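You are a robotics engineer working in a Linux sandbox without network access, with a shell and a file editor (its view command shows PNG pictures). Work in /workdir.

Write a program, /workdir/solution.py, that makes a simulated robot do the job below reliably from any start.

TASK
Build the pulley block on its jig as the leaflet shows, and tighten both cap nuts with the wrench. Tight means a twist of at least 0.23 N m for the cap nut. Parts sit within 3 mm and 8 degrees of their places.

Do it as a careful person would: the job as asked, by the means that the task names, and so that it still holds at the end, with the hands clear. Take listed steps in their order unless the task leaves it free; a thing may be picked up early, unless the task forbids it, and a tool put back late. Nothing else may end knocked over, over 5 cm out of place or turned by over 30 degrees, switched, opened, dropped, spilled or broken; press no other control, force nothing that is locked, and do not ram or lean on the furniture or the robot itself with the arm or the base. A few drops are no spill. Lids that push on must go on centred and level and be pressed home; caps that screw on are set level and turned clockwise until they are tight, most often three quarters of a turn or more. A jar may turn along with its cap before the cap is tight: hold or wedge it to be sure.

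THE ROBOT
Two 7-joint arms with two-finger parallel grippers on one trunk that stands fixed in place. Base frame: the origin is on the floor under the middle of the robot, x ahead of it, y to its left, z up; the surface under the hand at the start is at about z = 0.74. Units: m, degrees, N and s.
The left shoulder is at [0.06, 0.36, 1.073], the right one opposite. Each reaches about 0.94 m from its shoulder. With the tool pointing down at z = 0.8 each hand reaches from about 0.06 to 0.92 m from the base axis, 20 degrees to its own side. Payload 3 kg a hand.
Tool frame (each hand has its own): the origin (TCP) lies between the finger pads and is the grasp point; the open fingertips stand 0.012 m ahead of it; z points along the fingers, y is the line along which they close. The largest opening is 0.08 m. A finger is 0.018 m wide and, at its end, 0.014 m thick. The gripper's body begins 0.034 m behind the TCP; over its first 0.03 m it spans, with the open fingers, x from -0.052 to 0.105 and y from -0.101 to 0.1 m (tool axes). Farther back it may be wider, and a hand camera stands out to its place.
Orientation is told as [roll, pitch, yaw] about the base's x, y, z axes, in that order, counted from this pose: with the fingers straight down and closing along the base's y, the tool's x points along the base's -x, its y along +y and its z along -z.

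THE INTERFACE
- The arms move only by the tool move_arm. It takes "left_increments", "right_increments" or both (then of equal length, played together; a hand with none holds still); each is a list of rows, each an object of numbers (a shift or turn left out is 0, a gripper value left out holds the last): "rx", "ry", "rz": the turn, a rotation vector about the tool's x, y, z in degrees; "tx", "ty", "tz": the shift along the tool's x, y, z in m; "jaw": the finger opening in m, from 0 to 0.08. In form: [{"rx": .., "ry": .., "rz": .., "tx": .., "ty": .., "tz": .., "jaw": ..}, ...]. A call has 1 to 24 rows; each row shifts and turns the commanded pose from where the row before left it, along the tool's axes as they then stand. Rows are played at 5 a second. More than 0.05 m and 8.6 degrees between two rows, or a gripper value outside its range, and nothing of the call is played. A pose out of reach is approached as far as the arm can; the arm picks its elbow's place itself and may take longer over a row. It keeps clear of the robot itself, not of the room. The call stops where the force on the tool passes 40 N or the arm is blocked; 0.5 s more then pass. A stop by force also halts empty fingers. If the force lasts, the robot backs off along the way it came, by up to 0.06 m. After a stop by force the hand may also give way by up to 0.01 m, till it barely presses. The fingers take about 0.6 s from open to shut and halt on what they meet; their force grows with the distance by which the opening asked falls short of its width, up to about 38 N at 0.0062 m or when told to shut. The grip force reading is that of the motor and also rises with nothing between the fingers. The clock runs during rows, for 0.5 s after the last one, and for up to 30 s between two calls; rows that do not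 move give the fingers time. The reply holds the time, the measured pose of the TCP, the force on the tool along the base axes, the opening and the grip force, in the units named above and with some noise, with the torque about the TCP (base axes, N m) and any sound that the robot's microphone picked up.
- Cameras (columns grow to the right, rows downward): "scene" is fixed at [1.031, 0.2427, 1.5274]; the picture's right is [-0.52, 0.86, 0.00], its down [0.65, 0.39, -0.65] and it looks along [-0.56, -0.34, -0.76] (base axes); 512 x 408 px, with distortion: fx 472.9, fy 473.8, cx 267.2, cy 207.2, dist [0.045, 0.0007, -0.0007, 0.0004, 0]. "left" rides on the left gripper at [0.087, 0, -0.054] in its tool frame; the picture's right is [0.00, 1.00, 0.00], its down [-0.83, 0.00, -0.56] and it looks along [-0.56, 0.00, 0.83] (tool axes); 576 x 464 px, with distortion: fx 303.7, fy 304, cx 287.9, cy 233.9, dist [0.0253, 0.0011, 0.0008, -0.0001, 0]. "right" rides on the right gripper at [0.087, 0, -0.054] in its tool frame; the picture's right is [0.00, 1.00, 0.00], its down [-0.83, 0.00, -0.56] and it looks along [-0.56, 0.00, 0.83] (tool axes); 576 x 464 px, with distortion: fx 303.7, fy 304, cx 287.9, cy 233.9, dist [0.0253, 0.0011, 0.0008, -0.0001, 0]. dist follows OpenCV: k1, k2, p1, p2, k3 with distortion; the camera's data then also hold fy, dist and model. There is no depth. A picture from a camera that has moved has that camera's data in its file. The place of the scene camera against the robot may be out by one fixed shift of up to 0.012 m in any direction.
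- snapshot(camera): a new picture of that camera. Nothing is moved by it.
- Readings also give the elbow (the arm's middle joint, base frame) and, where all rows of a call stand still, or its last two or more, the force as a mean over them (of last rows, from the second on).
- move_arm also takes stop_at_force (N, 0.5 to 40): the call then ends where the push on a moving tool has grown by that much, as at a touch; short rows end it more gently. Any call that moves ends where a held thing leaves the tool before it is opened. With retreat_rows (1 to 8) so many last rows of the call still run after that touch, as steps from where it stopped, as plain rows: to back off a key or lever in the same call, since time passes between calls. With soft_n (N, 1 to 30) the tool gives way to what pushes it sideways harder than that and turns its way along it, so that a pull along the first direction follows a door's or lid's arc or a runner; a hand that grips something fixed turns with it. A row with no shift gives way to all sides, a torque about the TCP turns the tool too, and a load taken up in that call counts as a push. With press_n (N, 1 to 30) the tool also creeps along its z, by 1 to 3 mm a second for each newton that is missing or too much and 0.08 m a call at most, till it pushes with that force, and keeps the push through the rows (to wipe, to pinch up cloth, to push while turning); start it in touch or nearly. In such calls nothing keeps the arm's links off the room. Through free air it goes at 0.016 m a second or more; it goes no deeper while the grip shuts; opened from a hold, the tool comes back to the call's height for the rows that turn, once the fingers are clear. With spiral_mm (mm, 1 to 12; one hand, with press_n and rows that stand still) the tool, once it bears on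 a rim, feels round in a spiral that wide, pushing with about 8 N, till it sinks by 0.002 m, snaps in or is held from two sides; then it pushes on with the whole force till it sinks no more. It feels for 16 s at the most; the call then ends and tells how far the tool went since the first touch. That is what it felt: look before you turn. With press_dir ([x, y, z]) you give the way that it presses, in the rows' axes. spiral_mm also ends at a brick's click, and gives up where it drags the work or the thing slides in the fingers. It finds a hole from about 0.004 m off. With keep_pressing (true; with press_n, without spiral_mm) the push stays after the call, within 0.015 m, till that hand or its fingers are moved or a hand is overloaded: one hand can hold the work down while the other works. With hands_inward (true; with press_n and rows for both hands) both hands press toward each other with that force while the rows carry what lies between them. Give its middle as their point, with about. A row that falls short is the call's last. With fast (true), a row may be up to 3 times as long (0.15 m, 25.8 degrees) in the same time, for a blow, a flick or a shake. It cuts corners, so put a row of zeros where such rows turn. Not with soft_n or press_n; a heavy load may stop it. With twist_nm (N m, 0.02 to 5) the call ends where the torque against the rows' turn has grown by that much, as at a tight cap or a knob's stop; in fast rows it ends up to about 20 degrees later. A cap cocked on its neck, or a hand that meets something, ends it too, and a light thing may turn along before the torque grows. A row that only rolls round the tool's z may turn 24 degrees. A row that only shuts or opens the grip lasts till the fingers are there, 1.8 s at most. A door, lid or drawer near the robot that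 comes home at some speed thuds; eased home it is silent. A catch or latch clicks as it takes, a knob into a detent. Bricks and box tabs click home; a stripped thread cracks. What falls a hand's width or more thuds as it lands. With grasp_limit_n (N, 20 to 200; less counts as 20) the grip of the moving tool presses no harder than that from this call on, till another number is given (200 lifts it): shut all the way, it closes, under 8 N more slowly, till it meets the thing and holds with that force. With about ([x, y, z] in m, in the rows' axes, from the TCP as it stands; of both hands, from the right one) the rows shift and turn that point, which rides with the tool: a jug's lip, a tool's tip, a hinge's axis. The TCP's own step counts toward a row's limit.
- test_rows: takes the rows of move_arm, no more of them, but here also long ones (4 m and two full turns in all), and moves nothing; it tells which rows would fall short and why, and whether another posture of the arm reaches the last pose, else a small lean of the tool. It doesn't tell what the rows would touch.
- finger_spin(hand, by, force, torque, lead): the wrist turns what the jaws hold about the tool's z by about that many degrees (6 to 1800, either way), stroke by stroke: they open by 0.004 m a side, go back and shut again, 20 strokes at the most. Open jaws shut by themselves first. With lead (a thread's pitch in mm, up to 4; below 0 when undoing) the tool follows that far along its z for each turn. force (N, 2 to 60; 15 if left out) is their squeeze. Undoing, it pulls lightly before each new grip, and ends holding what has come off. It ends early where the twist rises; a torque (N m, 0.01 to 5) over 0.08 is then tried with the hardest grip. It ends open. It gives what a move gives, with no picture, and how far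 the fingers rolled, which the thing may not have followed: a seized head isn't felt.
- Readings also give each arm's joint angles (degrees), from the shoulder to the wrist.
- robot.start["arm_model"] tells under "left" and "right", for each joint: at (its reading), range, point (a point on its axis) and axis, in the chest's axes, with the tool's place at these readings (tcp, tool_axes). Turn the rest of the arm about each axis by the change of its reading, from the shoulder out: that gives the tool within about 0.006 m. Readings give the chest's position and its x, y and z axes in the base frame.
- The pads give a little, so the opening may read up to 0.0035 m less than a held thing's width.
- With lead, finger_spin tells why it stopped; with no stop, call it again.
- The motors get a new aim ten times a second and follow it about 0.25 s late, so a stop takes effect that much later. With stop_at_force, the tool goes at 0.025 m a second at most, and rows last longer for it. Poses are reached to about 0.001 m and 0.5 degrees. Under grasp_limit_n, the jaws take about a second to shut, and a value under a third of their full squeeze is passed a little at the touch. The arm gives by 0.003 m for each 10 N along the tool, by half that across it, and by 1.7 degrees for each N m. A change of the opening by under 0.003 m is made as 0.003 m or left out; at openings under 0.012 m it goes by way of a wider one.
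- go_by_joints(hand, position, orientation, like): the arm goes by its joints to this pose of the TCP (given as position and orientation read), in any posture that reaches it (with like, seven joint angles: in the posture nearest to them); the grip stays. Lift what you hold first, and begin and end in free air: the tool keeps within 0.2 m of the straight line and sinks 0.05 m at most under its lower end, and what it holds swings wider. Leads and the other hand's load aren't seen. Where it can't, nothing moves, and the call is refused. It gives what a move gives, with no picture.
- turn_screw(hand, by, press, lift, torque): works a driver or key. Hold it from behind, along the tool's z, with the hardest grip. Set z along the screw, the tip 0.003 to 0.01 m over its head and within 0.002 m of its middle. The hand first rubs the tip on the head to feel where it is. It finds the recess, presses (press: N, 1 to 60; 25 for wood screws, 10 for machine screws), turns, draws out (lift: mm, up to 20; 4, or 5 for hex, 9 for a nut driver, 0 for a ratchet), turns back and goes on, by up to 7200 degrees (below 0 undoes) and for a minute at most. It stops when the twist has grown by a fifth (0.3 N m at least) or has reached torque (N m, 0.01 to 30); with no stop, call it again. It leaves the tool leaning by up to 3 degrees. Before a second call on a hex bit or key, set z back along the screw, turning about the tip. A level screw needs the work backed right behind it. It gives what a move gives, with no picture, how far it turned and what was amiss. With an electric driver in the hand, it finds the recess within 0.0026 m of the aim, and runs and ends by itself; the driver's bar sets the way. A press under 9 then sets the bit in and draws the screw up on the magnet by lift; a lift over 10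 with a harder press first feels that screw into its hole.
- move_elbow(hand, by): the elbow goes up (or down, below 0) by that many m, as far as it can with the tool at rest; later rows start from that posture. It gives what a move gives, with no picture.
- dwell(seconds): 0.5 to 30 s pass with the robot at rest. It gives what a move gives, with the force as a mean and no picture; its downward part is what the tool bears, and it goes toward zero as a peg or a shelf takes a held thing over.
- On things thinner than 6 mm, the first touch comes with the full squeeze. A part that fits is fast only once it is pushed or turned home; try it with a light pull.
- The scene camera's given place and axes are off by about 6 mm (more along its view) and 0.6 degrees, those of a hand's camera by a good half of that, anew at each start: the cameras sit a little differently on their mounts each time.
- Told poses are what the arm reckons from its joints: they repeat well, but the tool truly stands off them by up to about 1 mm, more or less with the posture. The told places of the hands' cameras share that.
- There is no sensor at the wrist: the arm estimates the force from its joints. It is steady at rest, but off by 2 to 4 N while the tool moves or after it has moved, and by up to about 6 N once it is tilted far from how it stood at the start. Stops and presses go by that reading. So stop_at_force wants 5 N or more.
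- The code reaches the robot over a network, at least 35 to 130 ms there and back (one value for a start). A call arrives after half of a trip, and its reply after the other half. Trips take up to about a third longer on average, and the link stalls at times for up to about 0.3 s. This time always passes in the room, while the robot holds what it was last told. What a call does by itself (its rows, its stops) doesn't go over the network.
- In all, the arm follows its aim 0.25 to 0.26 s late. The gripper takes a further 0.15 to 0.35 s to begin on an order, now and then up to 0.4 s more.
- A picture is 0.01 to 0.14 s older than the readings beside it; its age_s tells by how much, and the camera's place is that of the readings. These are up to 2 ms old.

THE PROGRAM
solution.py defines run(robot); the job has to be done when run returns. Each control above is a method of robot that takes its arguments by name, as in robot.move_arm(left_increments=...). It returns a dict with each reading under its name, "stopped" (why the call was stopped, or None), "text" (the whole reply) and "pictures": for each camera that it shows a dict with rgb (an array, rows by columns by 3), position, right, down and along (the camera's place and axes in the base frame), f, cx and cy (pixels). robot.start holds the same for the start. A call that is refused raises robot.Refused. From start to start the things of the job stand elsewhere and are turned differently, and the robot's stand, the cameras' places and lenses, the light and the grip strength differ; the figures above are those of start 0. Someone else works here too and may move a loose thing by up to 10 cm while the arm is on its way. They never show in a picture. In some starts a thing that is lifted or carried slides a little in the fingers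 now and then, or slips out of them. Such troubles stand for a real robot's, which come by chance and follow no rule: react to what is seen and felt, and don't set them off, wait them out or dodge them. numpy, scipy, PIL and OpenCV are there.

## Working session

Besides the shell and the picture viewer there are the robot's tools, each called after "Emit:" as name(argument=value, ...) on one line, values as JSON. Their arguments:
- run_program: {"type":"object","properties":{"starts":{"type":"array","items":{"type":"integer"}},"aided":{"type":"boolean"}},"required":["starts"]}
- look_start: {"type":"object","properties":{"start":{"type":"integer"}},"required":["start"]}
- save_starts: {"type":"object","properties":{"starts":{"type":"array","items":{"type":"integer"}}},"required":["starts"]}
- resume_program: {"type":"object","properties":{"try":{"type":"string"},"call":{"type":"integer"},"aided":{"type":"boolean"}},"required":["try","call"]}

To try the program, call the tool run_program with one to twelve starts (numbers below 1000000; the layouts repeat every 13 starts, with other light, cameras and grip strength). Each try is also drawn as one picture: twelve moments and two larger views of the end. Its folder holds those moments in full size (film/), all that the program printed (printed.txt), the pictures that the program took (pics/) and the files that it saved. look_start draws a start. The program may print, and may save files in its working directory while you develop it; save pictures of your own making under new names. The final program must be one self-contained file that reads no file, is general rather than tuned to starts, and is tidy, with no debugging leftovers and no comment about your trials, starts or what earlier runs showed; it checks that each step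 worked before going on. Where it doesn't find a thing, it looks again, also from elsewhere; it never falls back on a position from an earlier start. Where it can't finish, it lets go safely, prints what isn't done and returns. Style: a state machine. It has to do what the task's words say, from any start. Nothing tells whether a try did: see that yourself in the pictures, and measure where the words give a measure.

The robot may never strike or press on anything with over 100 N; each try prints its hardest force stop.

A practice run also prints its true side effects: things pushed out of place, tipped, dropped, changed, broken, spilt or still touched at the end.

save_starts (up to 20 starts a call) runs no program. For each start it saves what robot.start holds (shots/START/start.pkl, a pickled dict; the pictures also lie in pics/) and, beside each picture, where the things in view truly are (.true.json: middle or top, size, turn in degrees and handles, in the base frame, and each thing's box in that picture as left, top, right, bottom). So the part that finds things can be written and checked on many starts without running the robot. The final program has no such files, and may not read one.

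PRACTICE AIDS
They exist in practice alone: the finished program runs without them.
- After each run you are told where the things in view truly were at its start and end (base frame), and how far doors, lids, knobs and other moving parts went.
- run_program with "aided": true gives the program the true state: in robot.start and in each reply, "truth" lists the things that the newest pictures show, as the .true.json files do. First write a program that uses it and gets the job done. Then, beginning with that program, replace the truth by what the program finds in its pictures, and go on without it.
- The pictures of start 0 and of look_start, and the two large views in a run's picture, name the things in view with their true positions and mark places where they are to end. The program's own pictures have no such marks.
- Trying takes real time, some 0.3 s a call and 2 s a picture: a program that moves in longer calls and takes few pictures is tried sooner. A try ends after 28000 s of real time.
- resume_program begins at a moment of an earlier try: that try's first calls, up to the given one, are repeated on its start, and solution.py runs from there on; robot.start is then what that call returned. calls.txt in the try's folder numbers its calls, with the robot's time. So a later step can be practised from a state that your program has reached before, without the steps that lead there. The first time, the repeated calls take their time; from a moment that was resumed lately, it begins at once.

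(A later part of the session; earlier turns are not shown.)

View /tmp/b.png

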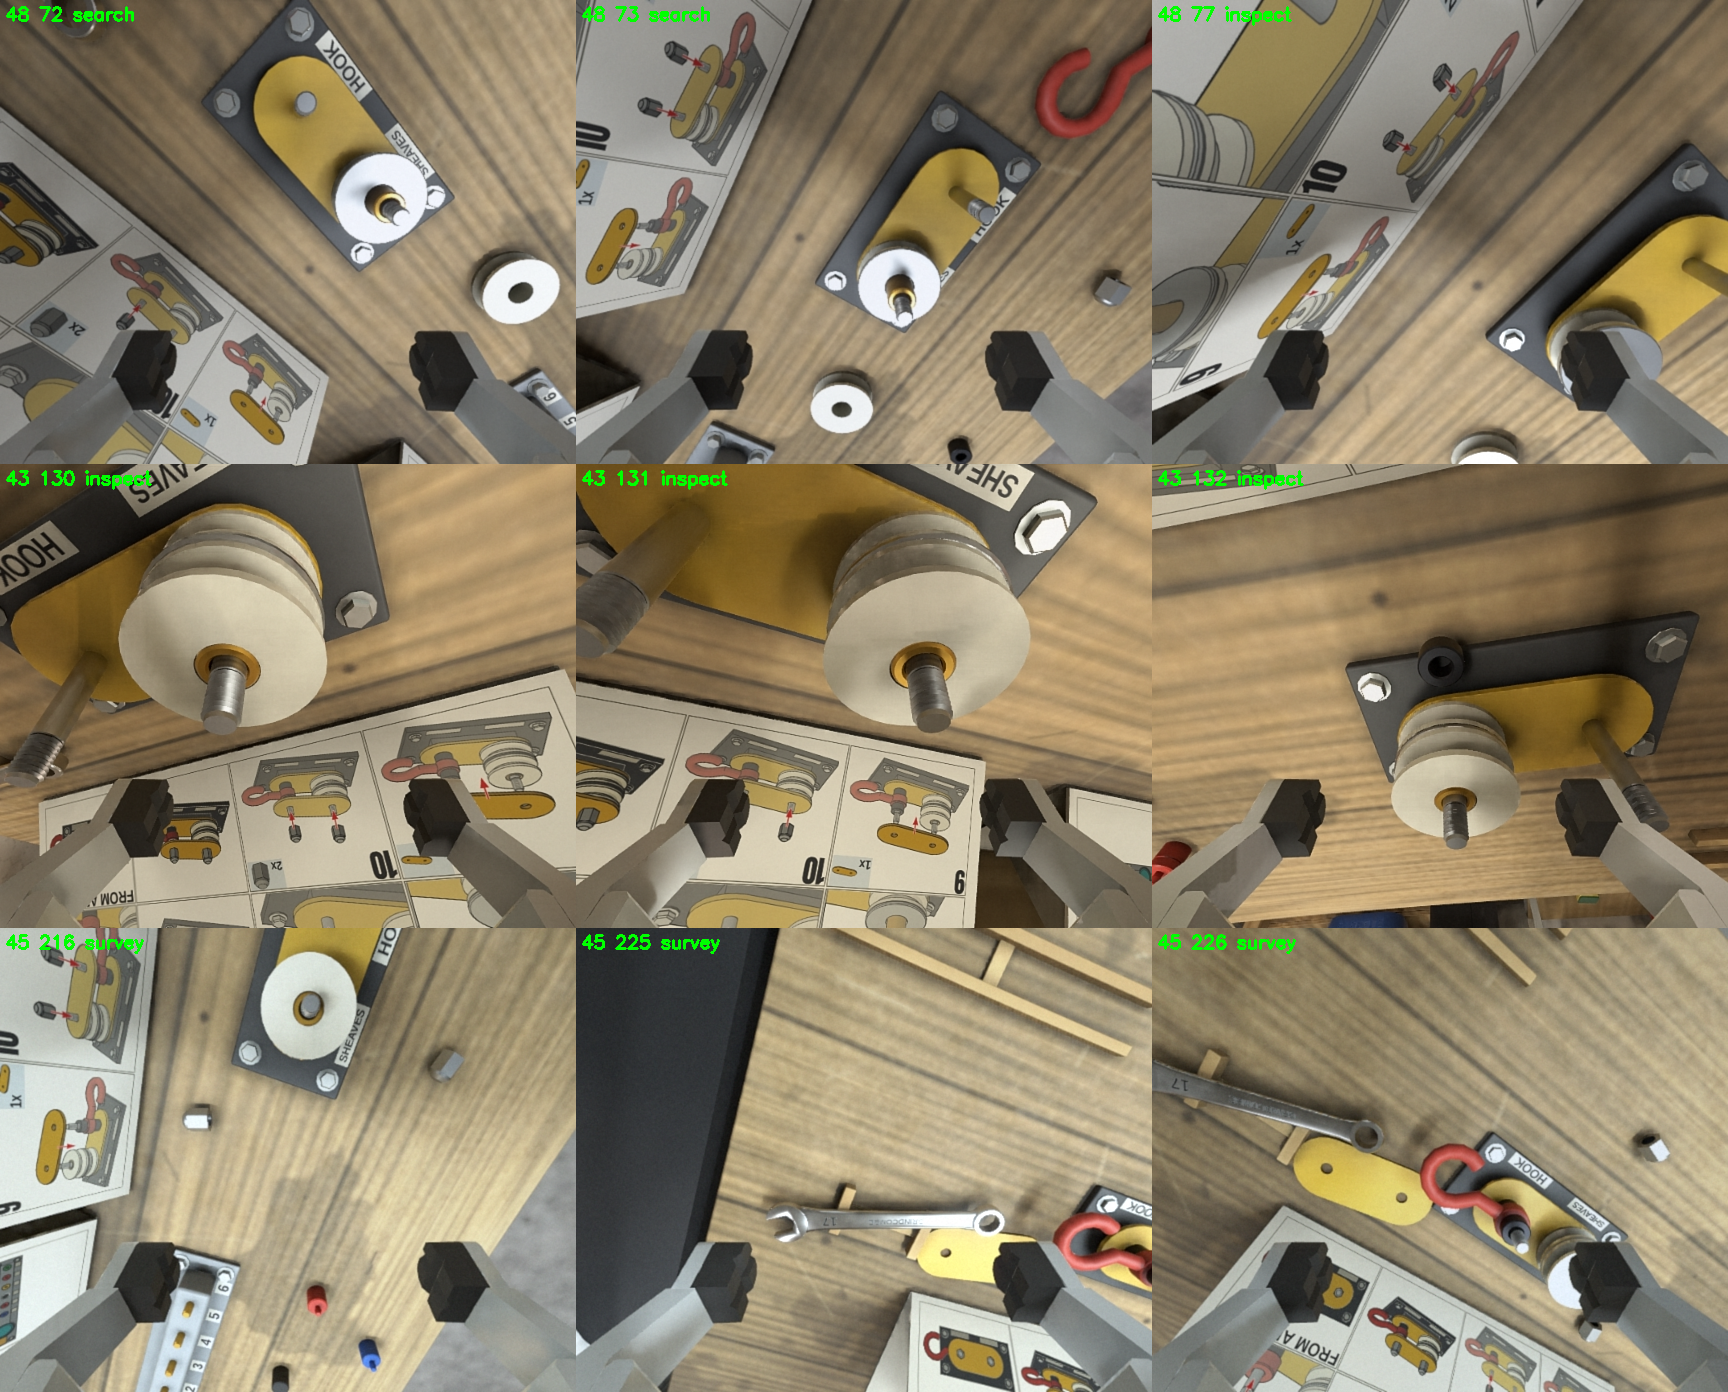

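```bash
cd /workdir && sed -n 1,125p src/c_vision.py
```

```text
# ---------------------------------------------------------------------------
# Pictures, and fitting shapes to their edges
# ---------------------------------------------------------------------------

SIGHT_STEPS = 0.7 * MM * 1.22 ** np.arange(27)


class View:
    """A picture and the pose of its camera."""

    def __init__(self, picture, camera, tool=None, opening=None, wood=None):
        self.rgb = np.asarray(picture["rgb"], np.float32)
        self.smooth = cv2.GaussianBlur(self.rgb, (0, 0), 0.8)
        self.size = np.array(self.rgb.shape[1::-1])
        self.focal = np.array([picture["f"], picture.get("fy", picture["f"])], float)
        self.centre = np.array([picture["cx"], picture["cy"]], float)
        self.lens = np.array(picture.get("dist", np.zeros(5)), float)
        self.camera, self.tool, self.opening = camera, tool, opening
        self.wood = wood    # the hue of the table in this camera, if it is known

    def pixels(self, points):
        """Where points that are given in the camera's frame show."""
        flat = np.clip(points[..., :2] / np.maximum(points[..., 2:], 1e-3), -3, 3)
        x, y = flat[..., 0], flat[..., 1]
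        k1, k2, p1, p2, k3 = self.lens
        r2 = x * x + y * y
        gain = 1 + r2 * (k1 + r2 * (k2 + r2 * k3))
        bent = np.stack([x * gain + 2 * p1 * x * y + p2 * (r2 + 2 * x * x),
                         y * gain + 2 * p2 * x * y + p1 * (r2 + 2 * y * y)], -1)
        return bent * self.focal + self.centre

    def project(self, points):
        return self.pixels(apply(inverse(self.camera), points))

    def inside(self, pixels, border=3):
        return np.all((pixels > border) & (pixels < self.size - 1 - border), axis=-1)

    def fingers(self):
        return [] if self.tool is None else fingers_at(self.tool, self.opening)

    @cached_property
    def contrast(self):
        """For each pixel, how the colour changes: the terms xx, xy, yy."""
        dx, dy = (cv2.Sobel(self.smooth, -1, *order) / 8 for order in ((1, 0), (0, 1)))
        return np.dstack([np.sum(a * b, -1) for a, b in ((dx, dx), (dx, dy), (dy, dy))])

    @cached_property
    def grain(self):
        """The change of colour per pixel that noise and wood grain make."""
        return float(np.sqrt(np.median(self.contrast[..., 0] + self.contrast[..., 2]))) + 0.3

    @property
    def tones(self):
        """For each pixel its hue (red and blue against green) and its lightness."""
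        logs = np.log(self.smooth + 10)
        return np.dstack([logs[..., 0] - logs[..., 1], logs[..., 2] - logs[..., 1], logs.mean(-1)])

    @cached_property
    def colours(self):
        """For each class of colour, how surely each pixel is of it; the wood is the reference."""
        tones, hue = self.tones, wood_hue([self]) if self.wood is None else self.wood
        unlike = np.linalg.norm(tones[..., :2] - hue, axis=-1)
        woody = unlike <= max(0.14, unlike.min())
        red, blue, light = np.moveaxis(tones - np.median(tones[woody], axis=0), -1, 0)
        wood = ramp(np.hypot(red, blue), 0.24, 0.12)
        plain = cv2.erode(np.float32(wood > 0.1), np.ones((3, 3)))
        near, far = (light - cv2.GaussianBlur(light * plain, (0, 0), blur)
                     / (cv2.GaussianBlur(plain, (0, 0), blur) + 0.01) for blur in (7, 20))
        grey = ramp(blue - red, 0.13, 0.3) * ramp(blue - red, 1.1, 0.8)
        return {"wood": wood * ramp(far, -0.85, -0.55),
                "light wood": plain * ramp(near, 0.05, 0.2),
                "grey": grey,
                "pale": grey * ramp(far, -0.45, -0.2),
                "dark": ramp(blue - red, 0.05, 0.2) * ramp(far, -0.1, -0.4),
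                "yellow": ramp(-blue, 0.1, 0.3) * ramp(red, 0.6, 0.45),
                "red": ramp(red, 0.35, 0.55)}

    def silhouette(self, bodies, grow=2):
        """A mask of where these bodies (shape, pose) show."""
        mask = np.zeros(self.rgb.shape[:2], np.uint8)
        for shape, pose in bodies:
            for corners in shape.corners:
                outline = cv2.convexHull(self.project(apply(pose, corners)).astype(np.int32))
                cv2.fillConvexPoly(mask, outline, 1)
        return cv2.dilate(mask, np.ones((2 * grow + 1,) * 2, np.uint8)) > 0


def wood_hue(views):
    """The hue of the table, from wide views: most of what is warmer than grey is its wood."""
    tones = np.vstack([view.tones[::4, ::4].reshape(-1, 3) for view in views])
    hues = tones[tones[:, 2] >= np.percentile(tones[:, 2], 25), :2]
    warmth = hues[:, 0] - hues[:, 1]
    return np.median(hues[warmth >= min(np.percentile(warmth, 3) + 0.23, warmth.max())], axis=0)


def ramp(values, zero, one):
    return np.clip((values - zero) / (one - zero), 0, 1).astype(np.float32)


def sample(image, pixels):
    count = pixels.size // 2
    rows = np.resize(pixels.astype(np.float32), (count // 1000 + 1, 1000, 2))
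    values = cv2.remap(image, rows, None, cv2.INTER_LINEAR, borderMode=cv2.BORDER_REPLICATE)
    return values.reshape(-1, *image.shape[2:])[:count].reshape(pixels.shape[:-1] + image.shape[2:])


def hidden(points, eye, bodies, depth=0.3 * MM):
    """Which points have one of the bodies (shape, pose) between them and the eye."""
    sight = points[:, None] + unit(eye - points)[:, None] * SIGHT_STEPS[:, None]
    covered = np.zeros(len(points), bool)
    for shape, pose in bodies:
        covered |= (shape.distance(apply(inverse(pose), sight), 2 * MM) < -depth).any(1)
    return covered


def visible_edges(view, shape, pose, screens=()):
    """Edge points in sight (shape's frame), their pixels and their normals in the picture."""
    eye = view.camera[:3, 3]
    points, ways = shape.edges(apply(inverse(pose), eye))
    placed = apply(pose, points)
    pixels = view.project(placed)
    runs = view.project(apply(pose, points + ways * MM)) - pixels
    keep = view.inside(pixels) & (np.linalg.norm(runs, axis=1) > 0.1)
```

```bash
cd /workdir; wc -l src/*.py; cat src/h_job.py
```

```text
   298 src/a_geometry.py
   205 src/b_shapes.py
   225 src/c_vision.py
   434 src/d_finding.py
   290 src/e_arm.py
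   128 src/f_bench.py
   235 src/g_plan.py
   602 src/h_job.py
  2417 total


# ---------------------------------------------------------------------------
# The job, as a state machine
# ---------------------------------------------------------------------------

class State(Enum):
    PREPARE = auto()    # find the jig, and how the cameras sit on the hands
    SURVEY = auto()     # map the table and find the parts
    SEARCH = auto()     # look for a part that has fallen
    CHOOSE = auto()     # decide which part comes next
    PLAN = auto()       # decide how to take it
    INSPECT = auto()    # look at it closely
    DRAG = auto()       # draw it out of a place where it cannot be gripped
    PICK = auto()
    CARRY = auto()      # decide where it can go with the grip as it is
    STAGE = auto()      # lay it on bare wood, to take it anew
    MOUNT = auto()      # put it on its stud
    CHECK = auto()      # see that it sits there
    SPIN = auto()       # run a nut down with the fingers
    FIT = auto()        # put the wrench on a nut
    TIGHTEN = auto()
    LIFT_OFF = auto()   # take the wrench off the nut
    PUT_BACK = auto()   # lay the wrench where it was
    RECOVER = auto()    # get clear after a move that was hindered
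    FINISH = auto()


@dataclass(frozen=True)
class Step:
    text: str
    kind: Kind
    state: State        # what is done once the part is in the hand
    stud: int = 0       # -1: the stud for the sheaves, 1: the one for the hook, 0: both
    height: float = 0   # of the part's underside above the table
    leeway: float = 0   # how far above that it may be let go, to slide down the stud or the sleeve


STEPS = (
    Step("the sleeve on its stud", sleeve, State.MOUNT, -1, 23.5 * MM, 28 * MM),
    Step("the first sheave on the sleeve", sheave, State.MOUNT, -1, 23.5 * MM, 28 * MM),
    Step("the disc on the sleeve", disc, State.MOUNT, -1, 40.5 * MM, 11.5 * MM),
    Step("the second sheave on the sleeve", sheave, State.MOUNT, -1, 43.5 * MM, 8.5 * MM),
    Step("the first collar on its stud", collar, State.MOUNT, 1, 23.5 * MM, 35 * MM),
    Step("the hook on its stud", hook, State.MOUNT, 1, 35.5 * MM, 16.5 * MM),
    Step("the second collar on its stud", collar, State.MOUNT, 1, 48.5 * MM, 15 * MM),
    Step("the cheek plate on both studs", plate, State.MOUNT, 0, 61 * MM, 4 * MM),
    Step("a cap nut over the sheaves", nut, State.MOUNT, -1, 64.5 * MM, MM),
    Step("a cap nut over the hook", nut, State.MOUNT, 1, 64.5 * MM, MM),
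    Step("tightening the nut over the hook", wrench, State.FIT, 1, 72.5 * MM, 0.5 * MM),
    Step("tightening the nut over the sheaves", wrench, State.FIT, -1, 72.5 * MM, 0.5 * MM),
    Step("the wrench back in its place", wrench, State.PUT_BACK, leeway=3 * MM))

THREAD = 9 * MM         # a nut that is not yet screwed on stands this much over its seat
TORQUE = 0.7            # N m: well over what is asked, as the reading is coarse
SWING = 48              # degrees: the longest stroke of the wrench
MOST_TRIES = {State.CHOOSE: 60, State.PLAN: 60, State.CARRY: 60, State.LIFT_OFF: 60,
              State.INSPECT: 30, State.FIT: 30}     # within one step; 14 for the other states
SURVEY_SPOTS = ([(x, -0.02) for x in (0.3, 0.12, -0.06, -0.24)]
                + [(x, -0.19) for x in (-0.24, -0.06, 0.12, 0.3)])      # in the jig's frame


def rocking(start, end, reach, angle, rows=20):
    """Small poses that go from one height to another, swaying to all sides and turning to and fro.

    The wrench's ring has hardly any play: moved straight, it catches on a nut and jams there.
    """
    return [shift(z=height) @ turn(z=30 * (row // 2)) @ shift(reach * (-1) ** row)
            @ turn(z=angle * np.sin(0.9 * row) - 30 * (row // 2))
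            for row, height in enumerate(np.linspace(start, end, rows))] + [shift(z=end)]


class Job:
    """Each state has a method of its name, which does the work and returns the next state."""

    def __init__(self, robot):
        self.robot = robot
        self.troubles = Hindered, robot.Refused, ValueError, cv2.error
        readings = dict(robot.start)
        self.arms = [Arm(robot, side, readings) for side in ("left", "right")]
        self.arm = self.bench = None    # the arm that is at work; the other one waits at home
        self.state, self.steps, self.tries = State.PREPARE, list(STEPS), Counter()
        self.part = self.way = None     # the part that is dealt with, and how it is taken
        self.end = None                 # how it is set down
        self.hold = None                # the tool's pose in that part's frame, while it is held
        self.inspected = self.clearing = self.tight = False
        self.surveys = 0
        self.balks = 0                  # how often in a row the hand did not get hold of the part
        self.hindered = None            # the state that could not go on
        self.handled = []               # the parts that a hand has been at, where they were last
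        self.dismissed = []             # the places of false sightings
        self.failed = []                # the tool's poses in which this step did not work
        self.nuts, self.wrench_home = {}, None

    def run(self):
        while self.state is not State.FINISH and self.tries[self.state] < MOST_TRIES.get(self.state, 14):
            self.tries[self.state] += 1
            try:
                self.state = getattr(self, self.state.name.lower())()
            except self.troubles as trouble:
                print(f"{self.steps[0].text}: {trouble}")
                self.hindered, self.state = self.state, State.RECOVER
        self.finish()

    # -- helpers --------------------------------------------------------------

    def use(self, arm):
        if self.arm not in (None, arm):
            self.arm.travel(self.arm.home, self.bench.relief())
        if self.arm is not arm:
            arm.swing_elbow(-ASIDE, arm.home[2, 3])     # so that it comes up as the arm reaches out
        self.arm = arm
        if arm.jig is not None:
            self.bench.move_jig(arm.jig)

    def travel(self, goal, jaw=None):
        load = (np.zeros((0, 3)) if self.hold is None
                else apply(inverse(self.hold), self.part.kind.shape.hull))
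        self.arm.travel(goal, self.bench.relief(), load, jaw)

    def look_at(self, point, distance, yaw, pitch, arms=None, jaw=WIDE_OPEN):
        """A view of a point from whichever of the arms gets it best; None if none gets one."""
        relief = self.bench.relief()
        options = [(*viewpoint(arm, point, distance, relief, yaw, pitch), arm) for arm in arms or self.arms]
        tool, cost, arm = min(options, key=lambda entry: entry[1] + 2 * (entry[2] is not self.arm))
        if not np.isfinite(cost):
            return None
        self.use(arm)
        try:
            self.travel(tool, jaw)
        except FellShort:
            return None
        return arm.look()

    def look_around(self, point, distance, yaws, arms=None):
        views = list(filter(None, (self.look_at(point, distance, yaw, 10, arms) for yaw in yaws)))
        if not views:
            raise Hindered("neither hand gets a view of the part")
        return views

    def missing(self):
        """One kind for each part that is still needed and not known to lie anywhere."""
        due = Counter([step.kind for step in self.steps if step.state is State.MOUNT] + [wrench])
        return list((due - Counter(part.kind for part in self.bench.loose)).elements())

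    def lost_part(self):
        """Of the kinds that are missing, the part that a hand was at last. Or None."""
        return next((part for part in reversed(self.handled) if part.kind in self.missing()), None)

    def lose(self):
        """Forgets where the part is, and tells how to look for it."""
        part, self.part = self.part, None
        self.bench.remove(part)
        near_jig = part is self.lost_part() and apart(part.pose, self.bench.jig) < 0.12
        return State.SEARCH if near_jig else State.SURVEY

    def mistrust(self, tool):
        """The cost of a pose for being like those that did not work."""
        return 3 * sum(is_near(tool, other, 8 * MM, 18) for other in self.failed)

    def seat(self, step):
        return self.bench.jig @ shift(step.stud * STUD_SPAN, 0, step.height)

    def target(self, step):
        if step.state is State.PUT_BACK:
            home = self.part.pose if self.wrench_home is None else self.wrench_home
            return Target(np.array([home @ turn(x=roll) for roll in ROLLS]), step.leeway)
        if step.state is State.FIT:
            ring = shift(*self.seat(step)[:3, 3]) @ turn(z=heading(self.nuts[step.stud].pose[:, 0]))
            handle = WRENCH.hull[WRENCH.hull[:, 0] > 0.025]
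            return Target(ring @ wrench.twins, step.leeway, True, SWING, handle)
        seat = shift(z=THREAD * (step.kind is nut)) @ self.seat(step)
        return Target(seat @ step.kind.twins, step.leeway, True)

    def targets(self, step):
        """Where the part of this step is to go, one place after the other."""
        return [self.target(step) for step in (self.steps if step.kind is wrench else [step])]

    def last_step(self, kind):
        """The last of the steps that mount this kind, and the bench as it will be before it."""
        index = max(k for k, step in enumerate(self.steps) if step.kind is kind)
        return self.steps[index], self.bench.with_mounted(
            [Part(step.kind, self.seat(step)) for step in self.steps[:index]])

    def is_hemmed_in(self, part):
        """Whether the block, as it grows, would make a part hard to take."""
        if part.kind is wrench:
            return False
        later = picks(self.arms, part, self.last_step(part.kind)[1], False)
        if len(later) < 6:
            return True
        return (apart(part.pose, self.bench.jig) < 0.16
                and later[0].cost > picks(self.arms, part, self.bench, False)[0].cost + 1)

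    def hover(self, tool, opening):
        """How far above this pose the hand is well clear of the part."""
        top = apply(self.part.pose, self.part.kind.shape.hull)[:, 2].max()
        return max(top + 12 * MM - apply(tool, hand_points(opening))[:, 2].min(), 0)

    def is_holding(self):
        return -self.way.grip.give < self.arm.opening - self.way.grip.width < 2.5 * MM

    def see_hold(self, screens=(), view=None, finder=find_in_hand):
        """Finds how the part lies in the fingers. Returns how far it has moved in them."""
        kind, before = self.part.kind, self.hold
        if not self.is_holding():
            raise Hindered(f"the {kind.name} has left the fingers")
        hold, share = finder(view or self.arm.look(), kind, before, screens)
        if share < 0.25:
            self.way.firm = False
            return np.inf
        self.hold = hold
        return np.linalg.norm(apply(inverse(hold), kind.shape.hull)
                              - apply(inverse(before), kind.shape.hull), axis=1).max()

    def placings(self, target):
        return placings(self.arm, self.hold, self.way.grip, target, self.bench.relief())

    def layings(self, bench):
        """The ways to lay the held part on bare wood, from as low as the hand gets."""
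        ends = self.placings(Target(bench.free_poses(self.part.kind, self.arms), 30 * MM))
        lowest = min((end.lift for end in ends), default=0)
        return [end for end in ends if end.lift < max(lowest + 3 * MM, 10 * MM)]

    def let_go(self):
        self.part.pose = self.arm.tool @ inverse(self.hold)
        self.hold = None
        self.arm.set_jaw(self.way.grip.opening)
        self.arm.rise(25 * MM)

    def lay_down(self, pose):
        def above():
            tool = pose @ self.hold
            lift = self.bench.relief().lift(tool[None], hand_points(self.arm.opening))[0]
            return shift(z=max(lift, 0) + 15 * MM) @ tool

        self.travel(above())
        self.see_hold()
        self.arm.settle(above())
        self.arm.feel((pose @ self.hold)[2, 3] - 1.5 * MM)
        self.let_go()
        self.part.pose, self.part.fallen, self.inspected = pose, False, False
        self.bench.loose.append(self.part)

    def step_done(self):
        self.steps.pop(0)
        self.tries.clear()
        self.failed.clear()
        return State.FINISH if not self.steps else State.CHOOSE if self.hold is None else State.CARRY

    # -- states ---------------------------------------------------------------

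    def prepare(self):
        for arm in self.arms:
            raised = shift(z=arm.home[2, 3] - arm.tool[2, 3]) @ arm.tool
            arm.follow(paced([arm.tool, raised]))
            arm.follow(paced(arm.route(arm.home)))
        self.arm = None
        picture = self.robot.snapshot(camera="scene")["pictures"]["scene"]
        views = [View(picture, told_camera(picture))]
        jig = find_jig(views) if self.tries[State.PREPARE] % 2 else None
        if jig is None:
            for arm in self.arms:
                arm.follow(paced(arm.route(shift(0.25, -0.6 * arm.home[1, 3]) @ arm.home @ turn(y=-20))))
                views.append(arm.look())
                arm.follow(paced(arm.route(arm.home)))
            jig = find_jig(views[1:])
        if jig is None:
            return State.PREPARE
        leaflet = find_leaflet(Mosaic(views, [(JIG, jig)]), jig)
        self.bench = Bench(jig, jig @ shift(y=0.1) if leaflet is None else leaflet)
        for arm in self.arms:
            views = [self.look_at(apply(self.bench.jig, 0.03 * UP), 0.19, yaw, 0, [arm], jaw)
                     for yaw, jaw in ((-45, 0.08), (5, 0.055), (55, 0.035), (105, 0.08))]
            views = list(filter(None, views))
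            if len(views) >= 3:
                mount, jig, share = calibrate(views, self.bench.jig)
                if share > 0.6:
                    arm.mount, arm.jig, arm.wood = mount, jig, wood_hue(views)
                    self.use(arm)
        if all(arm.jig is not None for arm in self.arms):
            return State.SURVEY
        if self.tries[State.PREPARE] < 3:
            return State.PREPARE
        self.arms = [arm for arm in self.arms if arm.jig is not None]
        return State.SURVEY if self.arms else State.FINISH

    def survey(self):
        yaw, offset = ((10, 0), (80, 0.06), (-45, -0.06))[self.surveys % 3]
        self.surveys += 1
        views = [self.look_at(apply(self.bench.jig, [x + offset, y, 0]), 0.27, yaw, 15)
                 for x, y in SURVEY_SPOTS]
        allowed = np.min([arm.chain.stretch(Mosaic.GRID) for arm in self.arms], axis=0) < 0.97
        for place in self.dismissed:
            allowed &= np.linalg.norm(Mosaic.GRID - place[:2], axis=-1) > 0.012
        self.bench.loose = [part for part in self.bench.loose if part.fallen]
        self.bench.update(list(filter(None, views)), self.missing(), allowed)
        return State.SEARCH if self.lost_part() and self.tries[State.SEARCH] < 10 else State.CHOOSE

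    def search(self):
        lost, step = self.lost_part(), self.steps[0]
        aside = CHANCE.normal(0, 0.04, 2) * (self.tries[State.SEARCH] > 1)
        guess = Part(lost.kind, shift(*aside, TABLE + 0.03 - lost.middle[2]) @ lost.pose)
        views = self.look_around(guess.middle, 0.19 + 0.5 * lost.kind.reach, (-60, 10, 80, 150))
        part = self.bench.find_fallen(views, guess, 0.06)
        if part is None:
            return State.SURVEY
        self.part = part
        if part.kind is step.kind and step.state is State.MOUNT:
            seat = max(self.target(step).poses, key=lambda seat: np.sum((seat * part.pose)[:3, :3]))
            if np.linalg.norm(Part(part.kind, seat).middle - part.middle) < 3 * MM:
                return self.leave_on(seat)
        self.bench.loose.append(part)
        return State.CHOOSE

    def choose(self):
        self.part = None
        parts = sorted((part for part in self.bench.loose if part.kind is self.steps[0].kind),
                       key=lambda part: apart(part.pose, self.bench.jig))
        if not parts:
            self.dismissed.clear()
            return State.SURVEY
        at_outset = self.steps[0] is STEPS[0] and self.tries[State.CHOOSE] < 8
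        hemmed_in = [part for part in self.bench.loose if at_outset and self.is_hemmed_in(part)]
        self.part, self.clearing, self.inspected = (hemmed_in + parts)[0], bool(hemmed_in), False
        return State.PLAN

    def plan(self):
        part, targets = self.part, self.targets(self.steps[0])

        def ranked(firm):
            ways = picks(self.arms, part, self.bench, firm)
            for way in ways:
                way.cost += 0.7 * (way.arm is not self.arm) + self.mistrust(way.tool)
            return sorted(ways, key=lambda way: way.cost)

        direct = not self.clearing and direct_pick(ranked(targets[0].firm), part, targets,
                                                   self.bench.relief(without=part))
        self.way = direct or next(iter(ranked(False)), None)
        if not self.inspected:
            return State.INSPECT
        on_table = apply(part.pose, part.kind.shape.hull)[:, 2].min() < TABLE + 3 * MM
        return State.DRAG if self.way is None or (on_table and self.balks >= 2) else State.PICK

    def inspect(self):
        part, bench = self.part, self.bench
        views = self.look_around(part.middle, 0.14 + 0.6 * part.kind.reach, (-60, 30, 120),
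                                 self.way and [self.way.arm])
        found = bench.find_again(views, part)
        if found is None:
            if not (part.fallen or part in self.handled):
                self.dismissed.append(part.middle)
            return self.lose()
        part.pose, self.inspected = found.pose, True
        bench.update_around(part, views)
        if self.steps[0].state is State.PUT_BACK and is_near(part.pose, self.wrench_home, 0.025, 15):
            return self.step_done()
        return State.PLAN

    def drag(self):
        part, self.balks = self.part, 0
        plan = best_drag(self.arms, part, self.bench)
        if plan is None:
            return self.lose()
        arm, tool, way = plan
        self.use(arm)
        self.handled.append(part)
        self.travel(shift(z=self.hover(tool, 0.0)) @ tool, 0.0)
        if arm.feel(tool[2, 3] - 4 * MM) > 12 * MM:
            raise Hindered(f"the hand met something on its way down to the {part.kind.name}")
        start = arm.tool
        arm.slide(shift(*way) @ start, 5 * MM, press_n=TOUCH_N, press_dir=list(-start[2, :3]),
                  stop_at_force=20)
        part.pose = shift(*(arm.tool - start)[:2, 3]) @ part.pose
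        arm.rise(30 * MM)
        return self.lose()

    def pick(self):
        part, kind, way, arm = self.part, self.part.kind, self.way, self.way.arm
        self.use(arm)
        self.handled.append(part)
        hover = self.hover(way.tool, way.grip.opening)
        self.travel(shift(z=hover) @ way.tool, way.grip.opening)
        pose, share = refine([arm.look()], kind, part.pose, self.bench.bodies(without=part), 3 * MM, 3)
        if share < 0.75 * kind.share or apart(pose, part.pose) > 4 * MM:
            self.failed.append(way.tool)
            return State.INSPECT
        arm.settle(shift(z=hover) @ way.tool)
        if arm.feel(way.tool[2, 3] - 0.5 * MM, 4 * MM) > 5 * MM:
            raise Hindered(f"the hand met something on its way down to the {kind.name}")
        arm.set_jaw(0)
        hold = inverse(part.pose) @ arm.tool
        offset = apply(inverse(arm.tool), (part.pose @ way.grip.frame)[:3, 3])[1]
        on_nut = kind is wrench and any(apart(part.pose, cap.pose) < 4 * MM for cap in self.nuts.values())
        if not (self.is_holding() and (on_nut or arm.rise(12 * MM, pace=4 * MM, stop_at_force=15))):
            raise Hindered(f"the {kind.name} did not come up")
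        self.hold, self.balks = hold @ shift(y=offset), 0
        self.bench.remove(part)
        if kind is wrench and self.wrench_home is None:
            self.wrench_home = part.pose
        self.see_hold()
        return State.LIFT_OFF if on_nut else State.CARRY

    def carry(self):
        target = self.target(self.steps[0])
        slipped = np.linalg.norm(step_between(self.way.tool, self.part.pose @ self.hold)[3:])
        firm = self.way.firm and slipped < 14 and camera_gap(self.arm, self.part.kind, self.hold) > 0.026
        ends = not self.clearing and (firm or not target.firm) and self.placings(target)
        if not ends:
            return State.STAGE
        self.end = min(ends, key=lambda end: end.cost + self.mistrust(end.pose @ self.hold))
        return self.steps[0].state

    def stage(self):
        step, bench = self.last_step(self.part.kind) if self.clearing else (self.steps[0], self.bench)
        ends = self.layings(bench)
        if not ends:
            return State.STAGE
        self.lay_down(stopover(ends, self.arms, self.part, self.targets(step), bench))
        return State.CHOOSE if self.clearing else State.PLAN

    def mount(self):
        arm, seat = self.arm, self.end.pose
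        over = shift(z=TABLE + STUD_TOP + 5 * MM - seat[2, 3]) @ seat
        self.travel(over @ self.hold)
        if self.see_hold() > 3 * MM:
            return State.CARRY
        arm.settle(over @ self.hold)
        height = (seat @ self.hold)[2, 3] + self.end.lift + (0 if self.part.kind is nut else 1.5 * MM)
        if arm.feel(height) > 3 * MM:
            arm.play([{}] * 3, press_n=8, spiral_mm=3, press_dir=list(-arm.tool[2, :3]))
            arm.feel(height)
        if arm.tool[2, 3] - height > 3 * MM or self.see_hold(self.bench.assembly()) > 3 * MM:
            arm.rise((over @ self.hold)[2, 3] - arm.tool[2, 3] + 5 * MM)
            return State.STAGE if self.tries[State.MOUNT] % 3 == 0 else State.CARRY
        self.let_go()
        return self.leave_on(seat)

    def leave_on(self, seat):
        self.part.pose = seat
        self.bench.mounted.append(self.part)
        return State.CHECK

    def see_on_stud(self, seat):
        """Looks at the part that was mounted last. False if it doesn't show on its stud."""
        part, views = self.part, []
        for yaw in (0, 110, -70):
            views += filter(None, [self.look_at(apply(seat, part.kind.centre), 0.14 + 0.5 * part.kind.reach,
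                                                yaw, 0)])
            if len(views) >= 2:
                pose, share = find_on_stud(views, part.kind, seat, self.bench.assembly(without=part))
                if share > 0.6 * part.kind.share:
                    part.pose = pose
                    return True
        return False

    def check(self):
        part, seat = self.part, self.part.pose
        seen = self.see_on_stud(seat)
        miss = step_between(seat, part.pose)
        if seen and abs(miss[2]) < 3 * MM and (part.kind is not hook or abs(miss[5]) < 4):
            return State.SPIN if part.kind is nut else self.step_done()
        if not seen:
            return self.lose()
        self.bench.remove(part)
        self.bench.loose.append(part)
        self.inspected = part.fallen = True
        return State.PLAN

    def spin(self):
        part, seat = self.part, self.seat(self.steps[0])
        tools = shift(*seat[:2, 3], part.pose[2, 3] + 14.5 * MM) @ twins(15) @ DOWN
        relief = self.bench.relief()
        costs = np.array([awkwardness(arm, tools, relief, 0.04) + (arm is not self.arm)
                          + abs(arm.chain.wrist_roll(tools) + 45) / 200 for arm in self.arms])
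        which, yaw = np.unravel_index(costs.argmin(), costs.shape)
        self.use(self.arms[which])
        arm, tool = self.arm, tools[yaw]
        tool[:2, 3] = self.seat(self.steps[0])[:2, 3]
        self.travel(shift(z=25 * MM) @ tool, 0.03)
        arm.settle(shift(z=25 * MM) @ tool)
        arm.feel(tool[2, 3])
        stops = 0
        for _ in range(9):
            stopped = arm.call("finger_spin", hand=arm.side, by=1200, force=15, torque=0.07, lead=1.5)
            stops = stops + 1 if stopped and arm.readings["fingers rolled"] < 45 else 0
            if stops == 2:
                break
        arm.rise(30 * MM)
        seat = self.seat(self.steps[0])
        if not self.see_on_stud(seat):
            return self.lose()
        if part.pose[2, 3] - seat[2, 3] > 2.5 * MM:
            return State.SPIN
        part.pose = shift(*seat[:3, 3]) @ turn(z=heading(part.pose[:, 0]))
        self.nuts[self.steps[0].stud] = part
        return self.step_done()

    def ring_height(self):
        """How far the wrench's ring is seen above its place on the nut; inf if it is not over it."""
        seen = np.isfinite(self.see_hold(self.bench.assembly(), finder=find_pivoted))
        miss = (self.arm.tool @ inverse(self.hold) - self.seat(self.steps[0]))[:3, 3]
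        return miss[2] if seen and np.linalg.norm(miss[:2]) < 2 * MM else np.inf

    def fit(self):
        arm, part, ring = self.arm, self.nuts[self.steps[0].stud], self.end.pose
        self.travel(shift(z=22 * MM) @ ring @ self.hold)
        view = arm.look()
        if self.see_hold(view=view) > 3 * MM:
            return State.CARRY
        pose = find_through_ring(view, part.pose, view.tool @ inverse(self.hold))
        miss = wrap(heading(pose[:, 0]) - heading(ring[:, 0]), 60)
        part.pose = part.pose @ turn(z=wrap(heading(pose[:, 0]) - heading(part.pose[:, 0])))
        if abs(miss) > 6:
            return State.CARRY
        ring = shift(*pose[:2, 3], ring[2, 3]) @ turn(z=heading(ring[:, 0]) + miss)
        arm.settle(shift(z=15 * MM) @ ring @ self.hold)
        for start, end, reach, deep_enough in ((12.8, 8.8, 0.9, 12), (8, 0.5, 0.3, 4)):
            arm.follow([ring @ sway @ self.hold for sway in rocking(start * MM, end * MM, reach * MM, 2)])
            if self.ring_height() > deep_enough * MM:
                return State.LIFT_OFF
        return State.TIGHTEN

    def tighten(self):
        arm, part = self.arm, self.nuts[self.steps[0].stud]
        axis = shift(*(arm.tool @ inverse(self.hold))[:3, 3])

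        def twist():
            lever = arm.tool[:3, 3] - axis[:3, 3]
            return arm.read("ft_torque")[2] + np.cross(lever, arm.read("wrist_force"))[2]

        def swing(angle):
            return arm.slide(axis @ turn(z=angle) @ inverse(axis) @ arm.tool)

        start, first, twists = heading(arm.tool[:, 1]), twist(), [0.0]
        while (min(twists[-2:]) < TORQUE and wrap(start - heading(arm.tool[:, 1])) < self.end.swing - 1
               and swing(-3)):
            twists.append(twist() - first)
        self.tight = min(twists[-2:]) >= TORQUE and self.ring_height() < 5 * MM
        part.pose = part.pose @ turn(z=wrap(heading(arm.tool[:, 1]) - start))
        swing(2 + 2 * np.clip(twists[-1], 0, 1.5))
        return State.LIFT_OFF

    def lift_off(self):
        arm = self.arm
        pose = arm.tool @ inverse(self.hold)
        ring = shift(*pose[:3, 3]) @ turn(z=heading(pose[:, 0]))
        arm.follow([ring @ sway @ self.hold for sway in rocking(0, 6 * MM, 0.5 * MM, 1.5)])
        if self.ring_height() < 15 * MM:
            return State.LIFT_OFF
        arm.rise(12 * MM, pace=4 * MM)
        self.see_hold()
        tight, self.tight = self.tight, False
        return self.step_done() if tight else State.CARRY

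    def put_back(self):
        self.lay_down(self.end.pose)
        return State.INSPECT

    def recover(self):
        if self.arm is None:
            return State.PREPARE
        if self.hold is not None and self.is_holding():
            self.failed += [self.end.pose @ self.hold] if self.end else []
            self.arm.rise(20 * MM)
            return State.CARRY
        if self.hold is not None:
            self.part.pose, self.hold = self.arm.tool @ inverse(self.hold), None
        self.arm.set_jaw(self.arm.opening + 9 * MM)
        self.arm.rise(40 * MM)
        if self.hindered is State.PICK:
            self.failed.append(self.way.tool)
            self.balks += 1
        if self.hindered in (State.PREPARE, State.CHECK, State.SPIN):
            return self.hindered
        return self.lose() if self.part else State.SURVEY

    def set_aside(self):
        """Lays what is still held on bare wood."""
        for end in self.layings(self.bench)[:1]:
            self.lay_down(end.pose)

    def go_home(self):
        if self.hold is not None:
            self.let_go()
        self.travel(self.arm.home)

    def finish(self):
        for action, is_due in ((self.set_aside, self.hold is not None), (self.go_home, self.arm)):
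            try:
                if is_due:
                    action()
            except self.troubles as trouble:
                print(f"While leaving off: {trouble}")
        for step in self.steps:
            print(f"Not done: {step.text}")
        if not self.steps:
            print("The pulley block is built and both nuts are tight.")


def run(robot):
    Job(robot).run()
```

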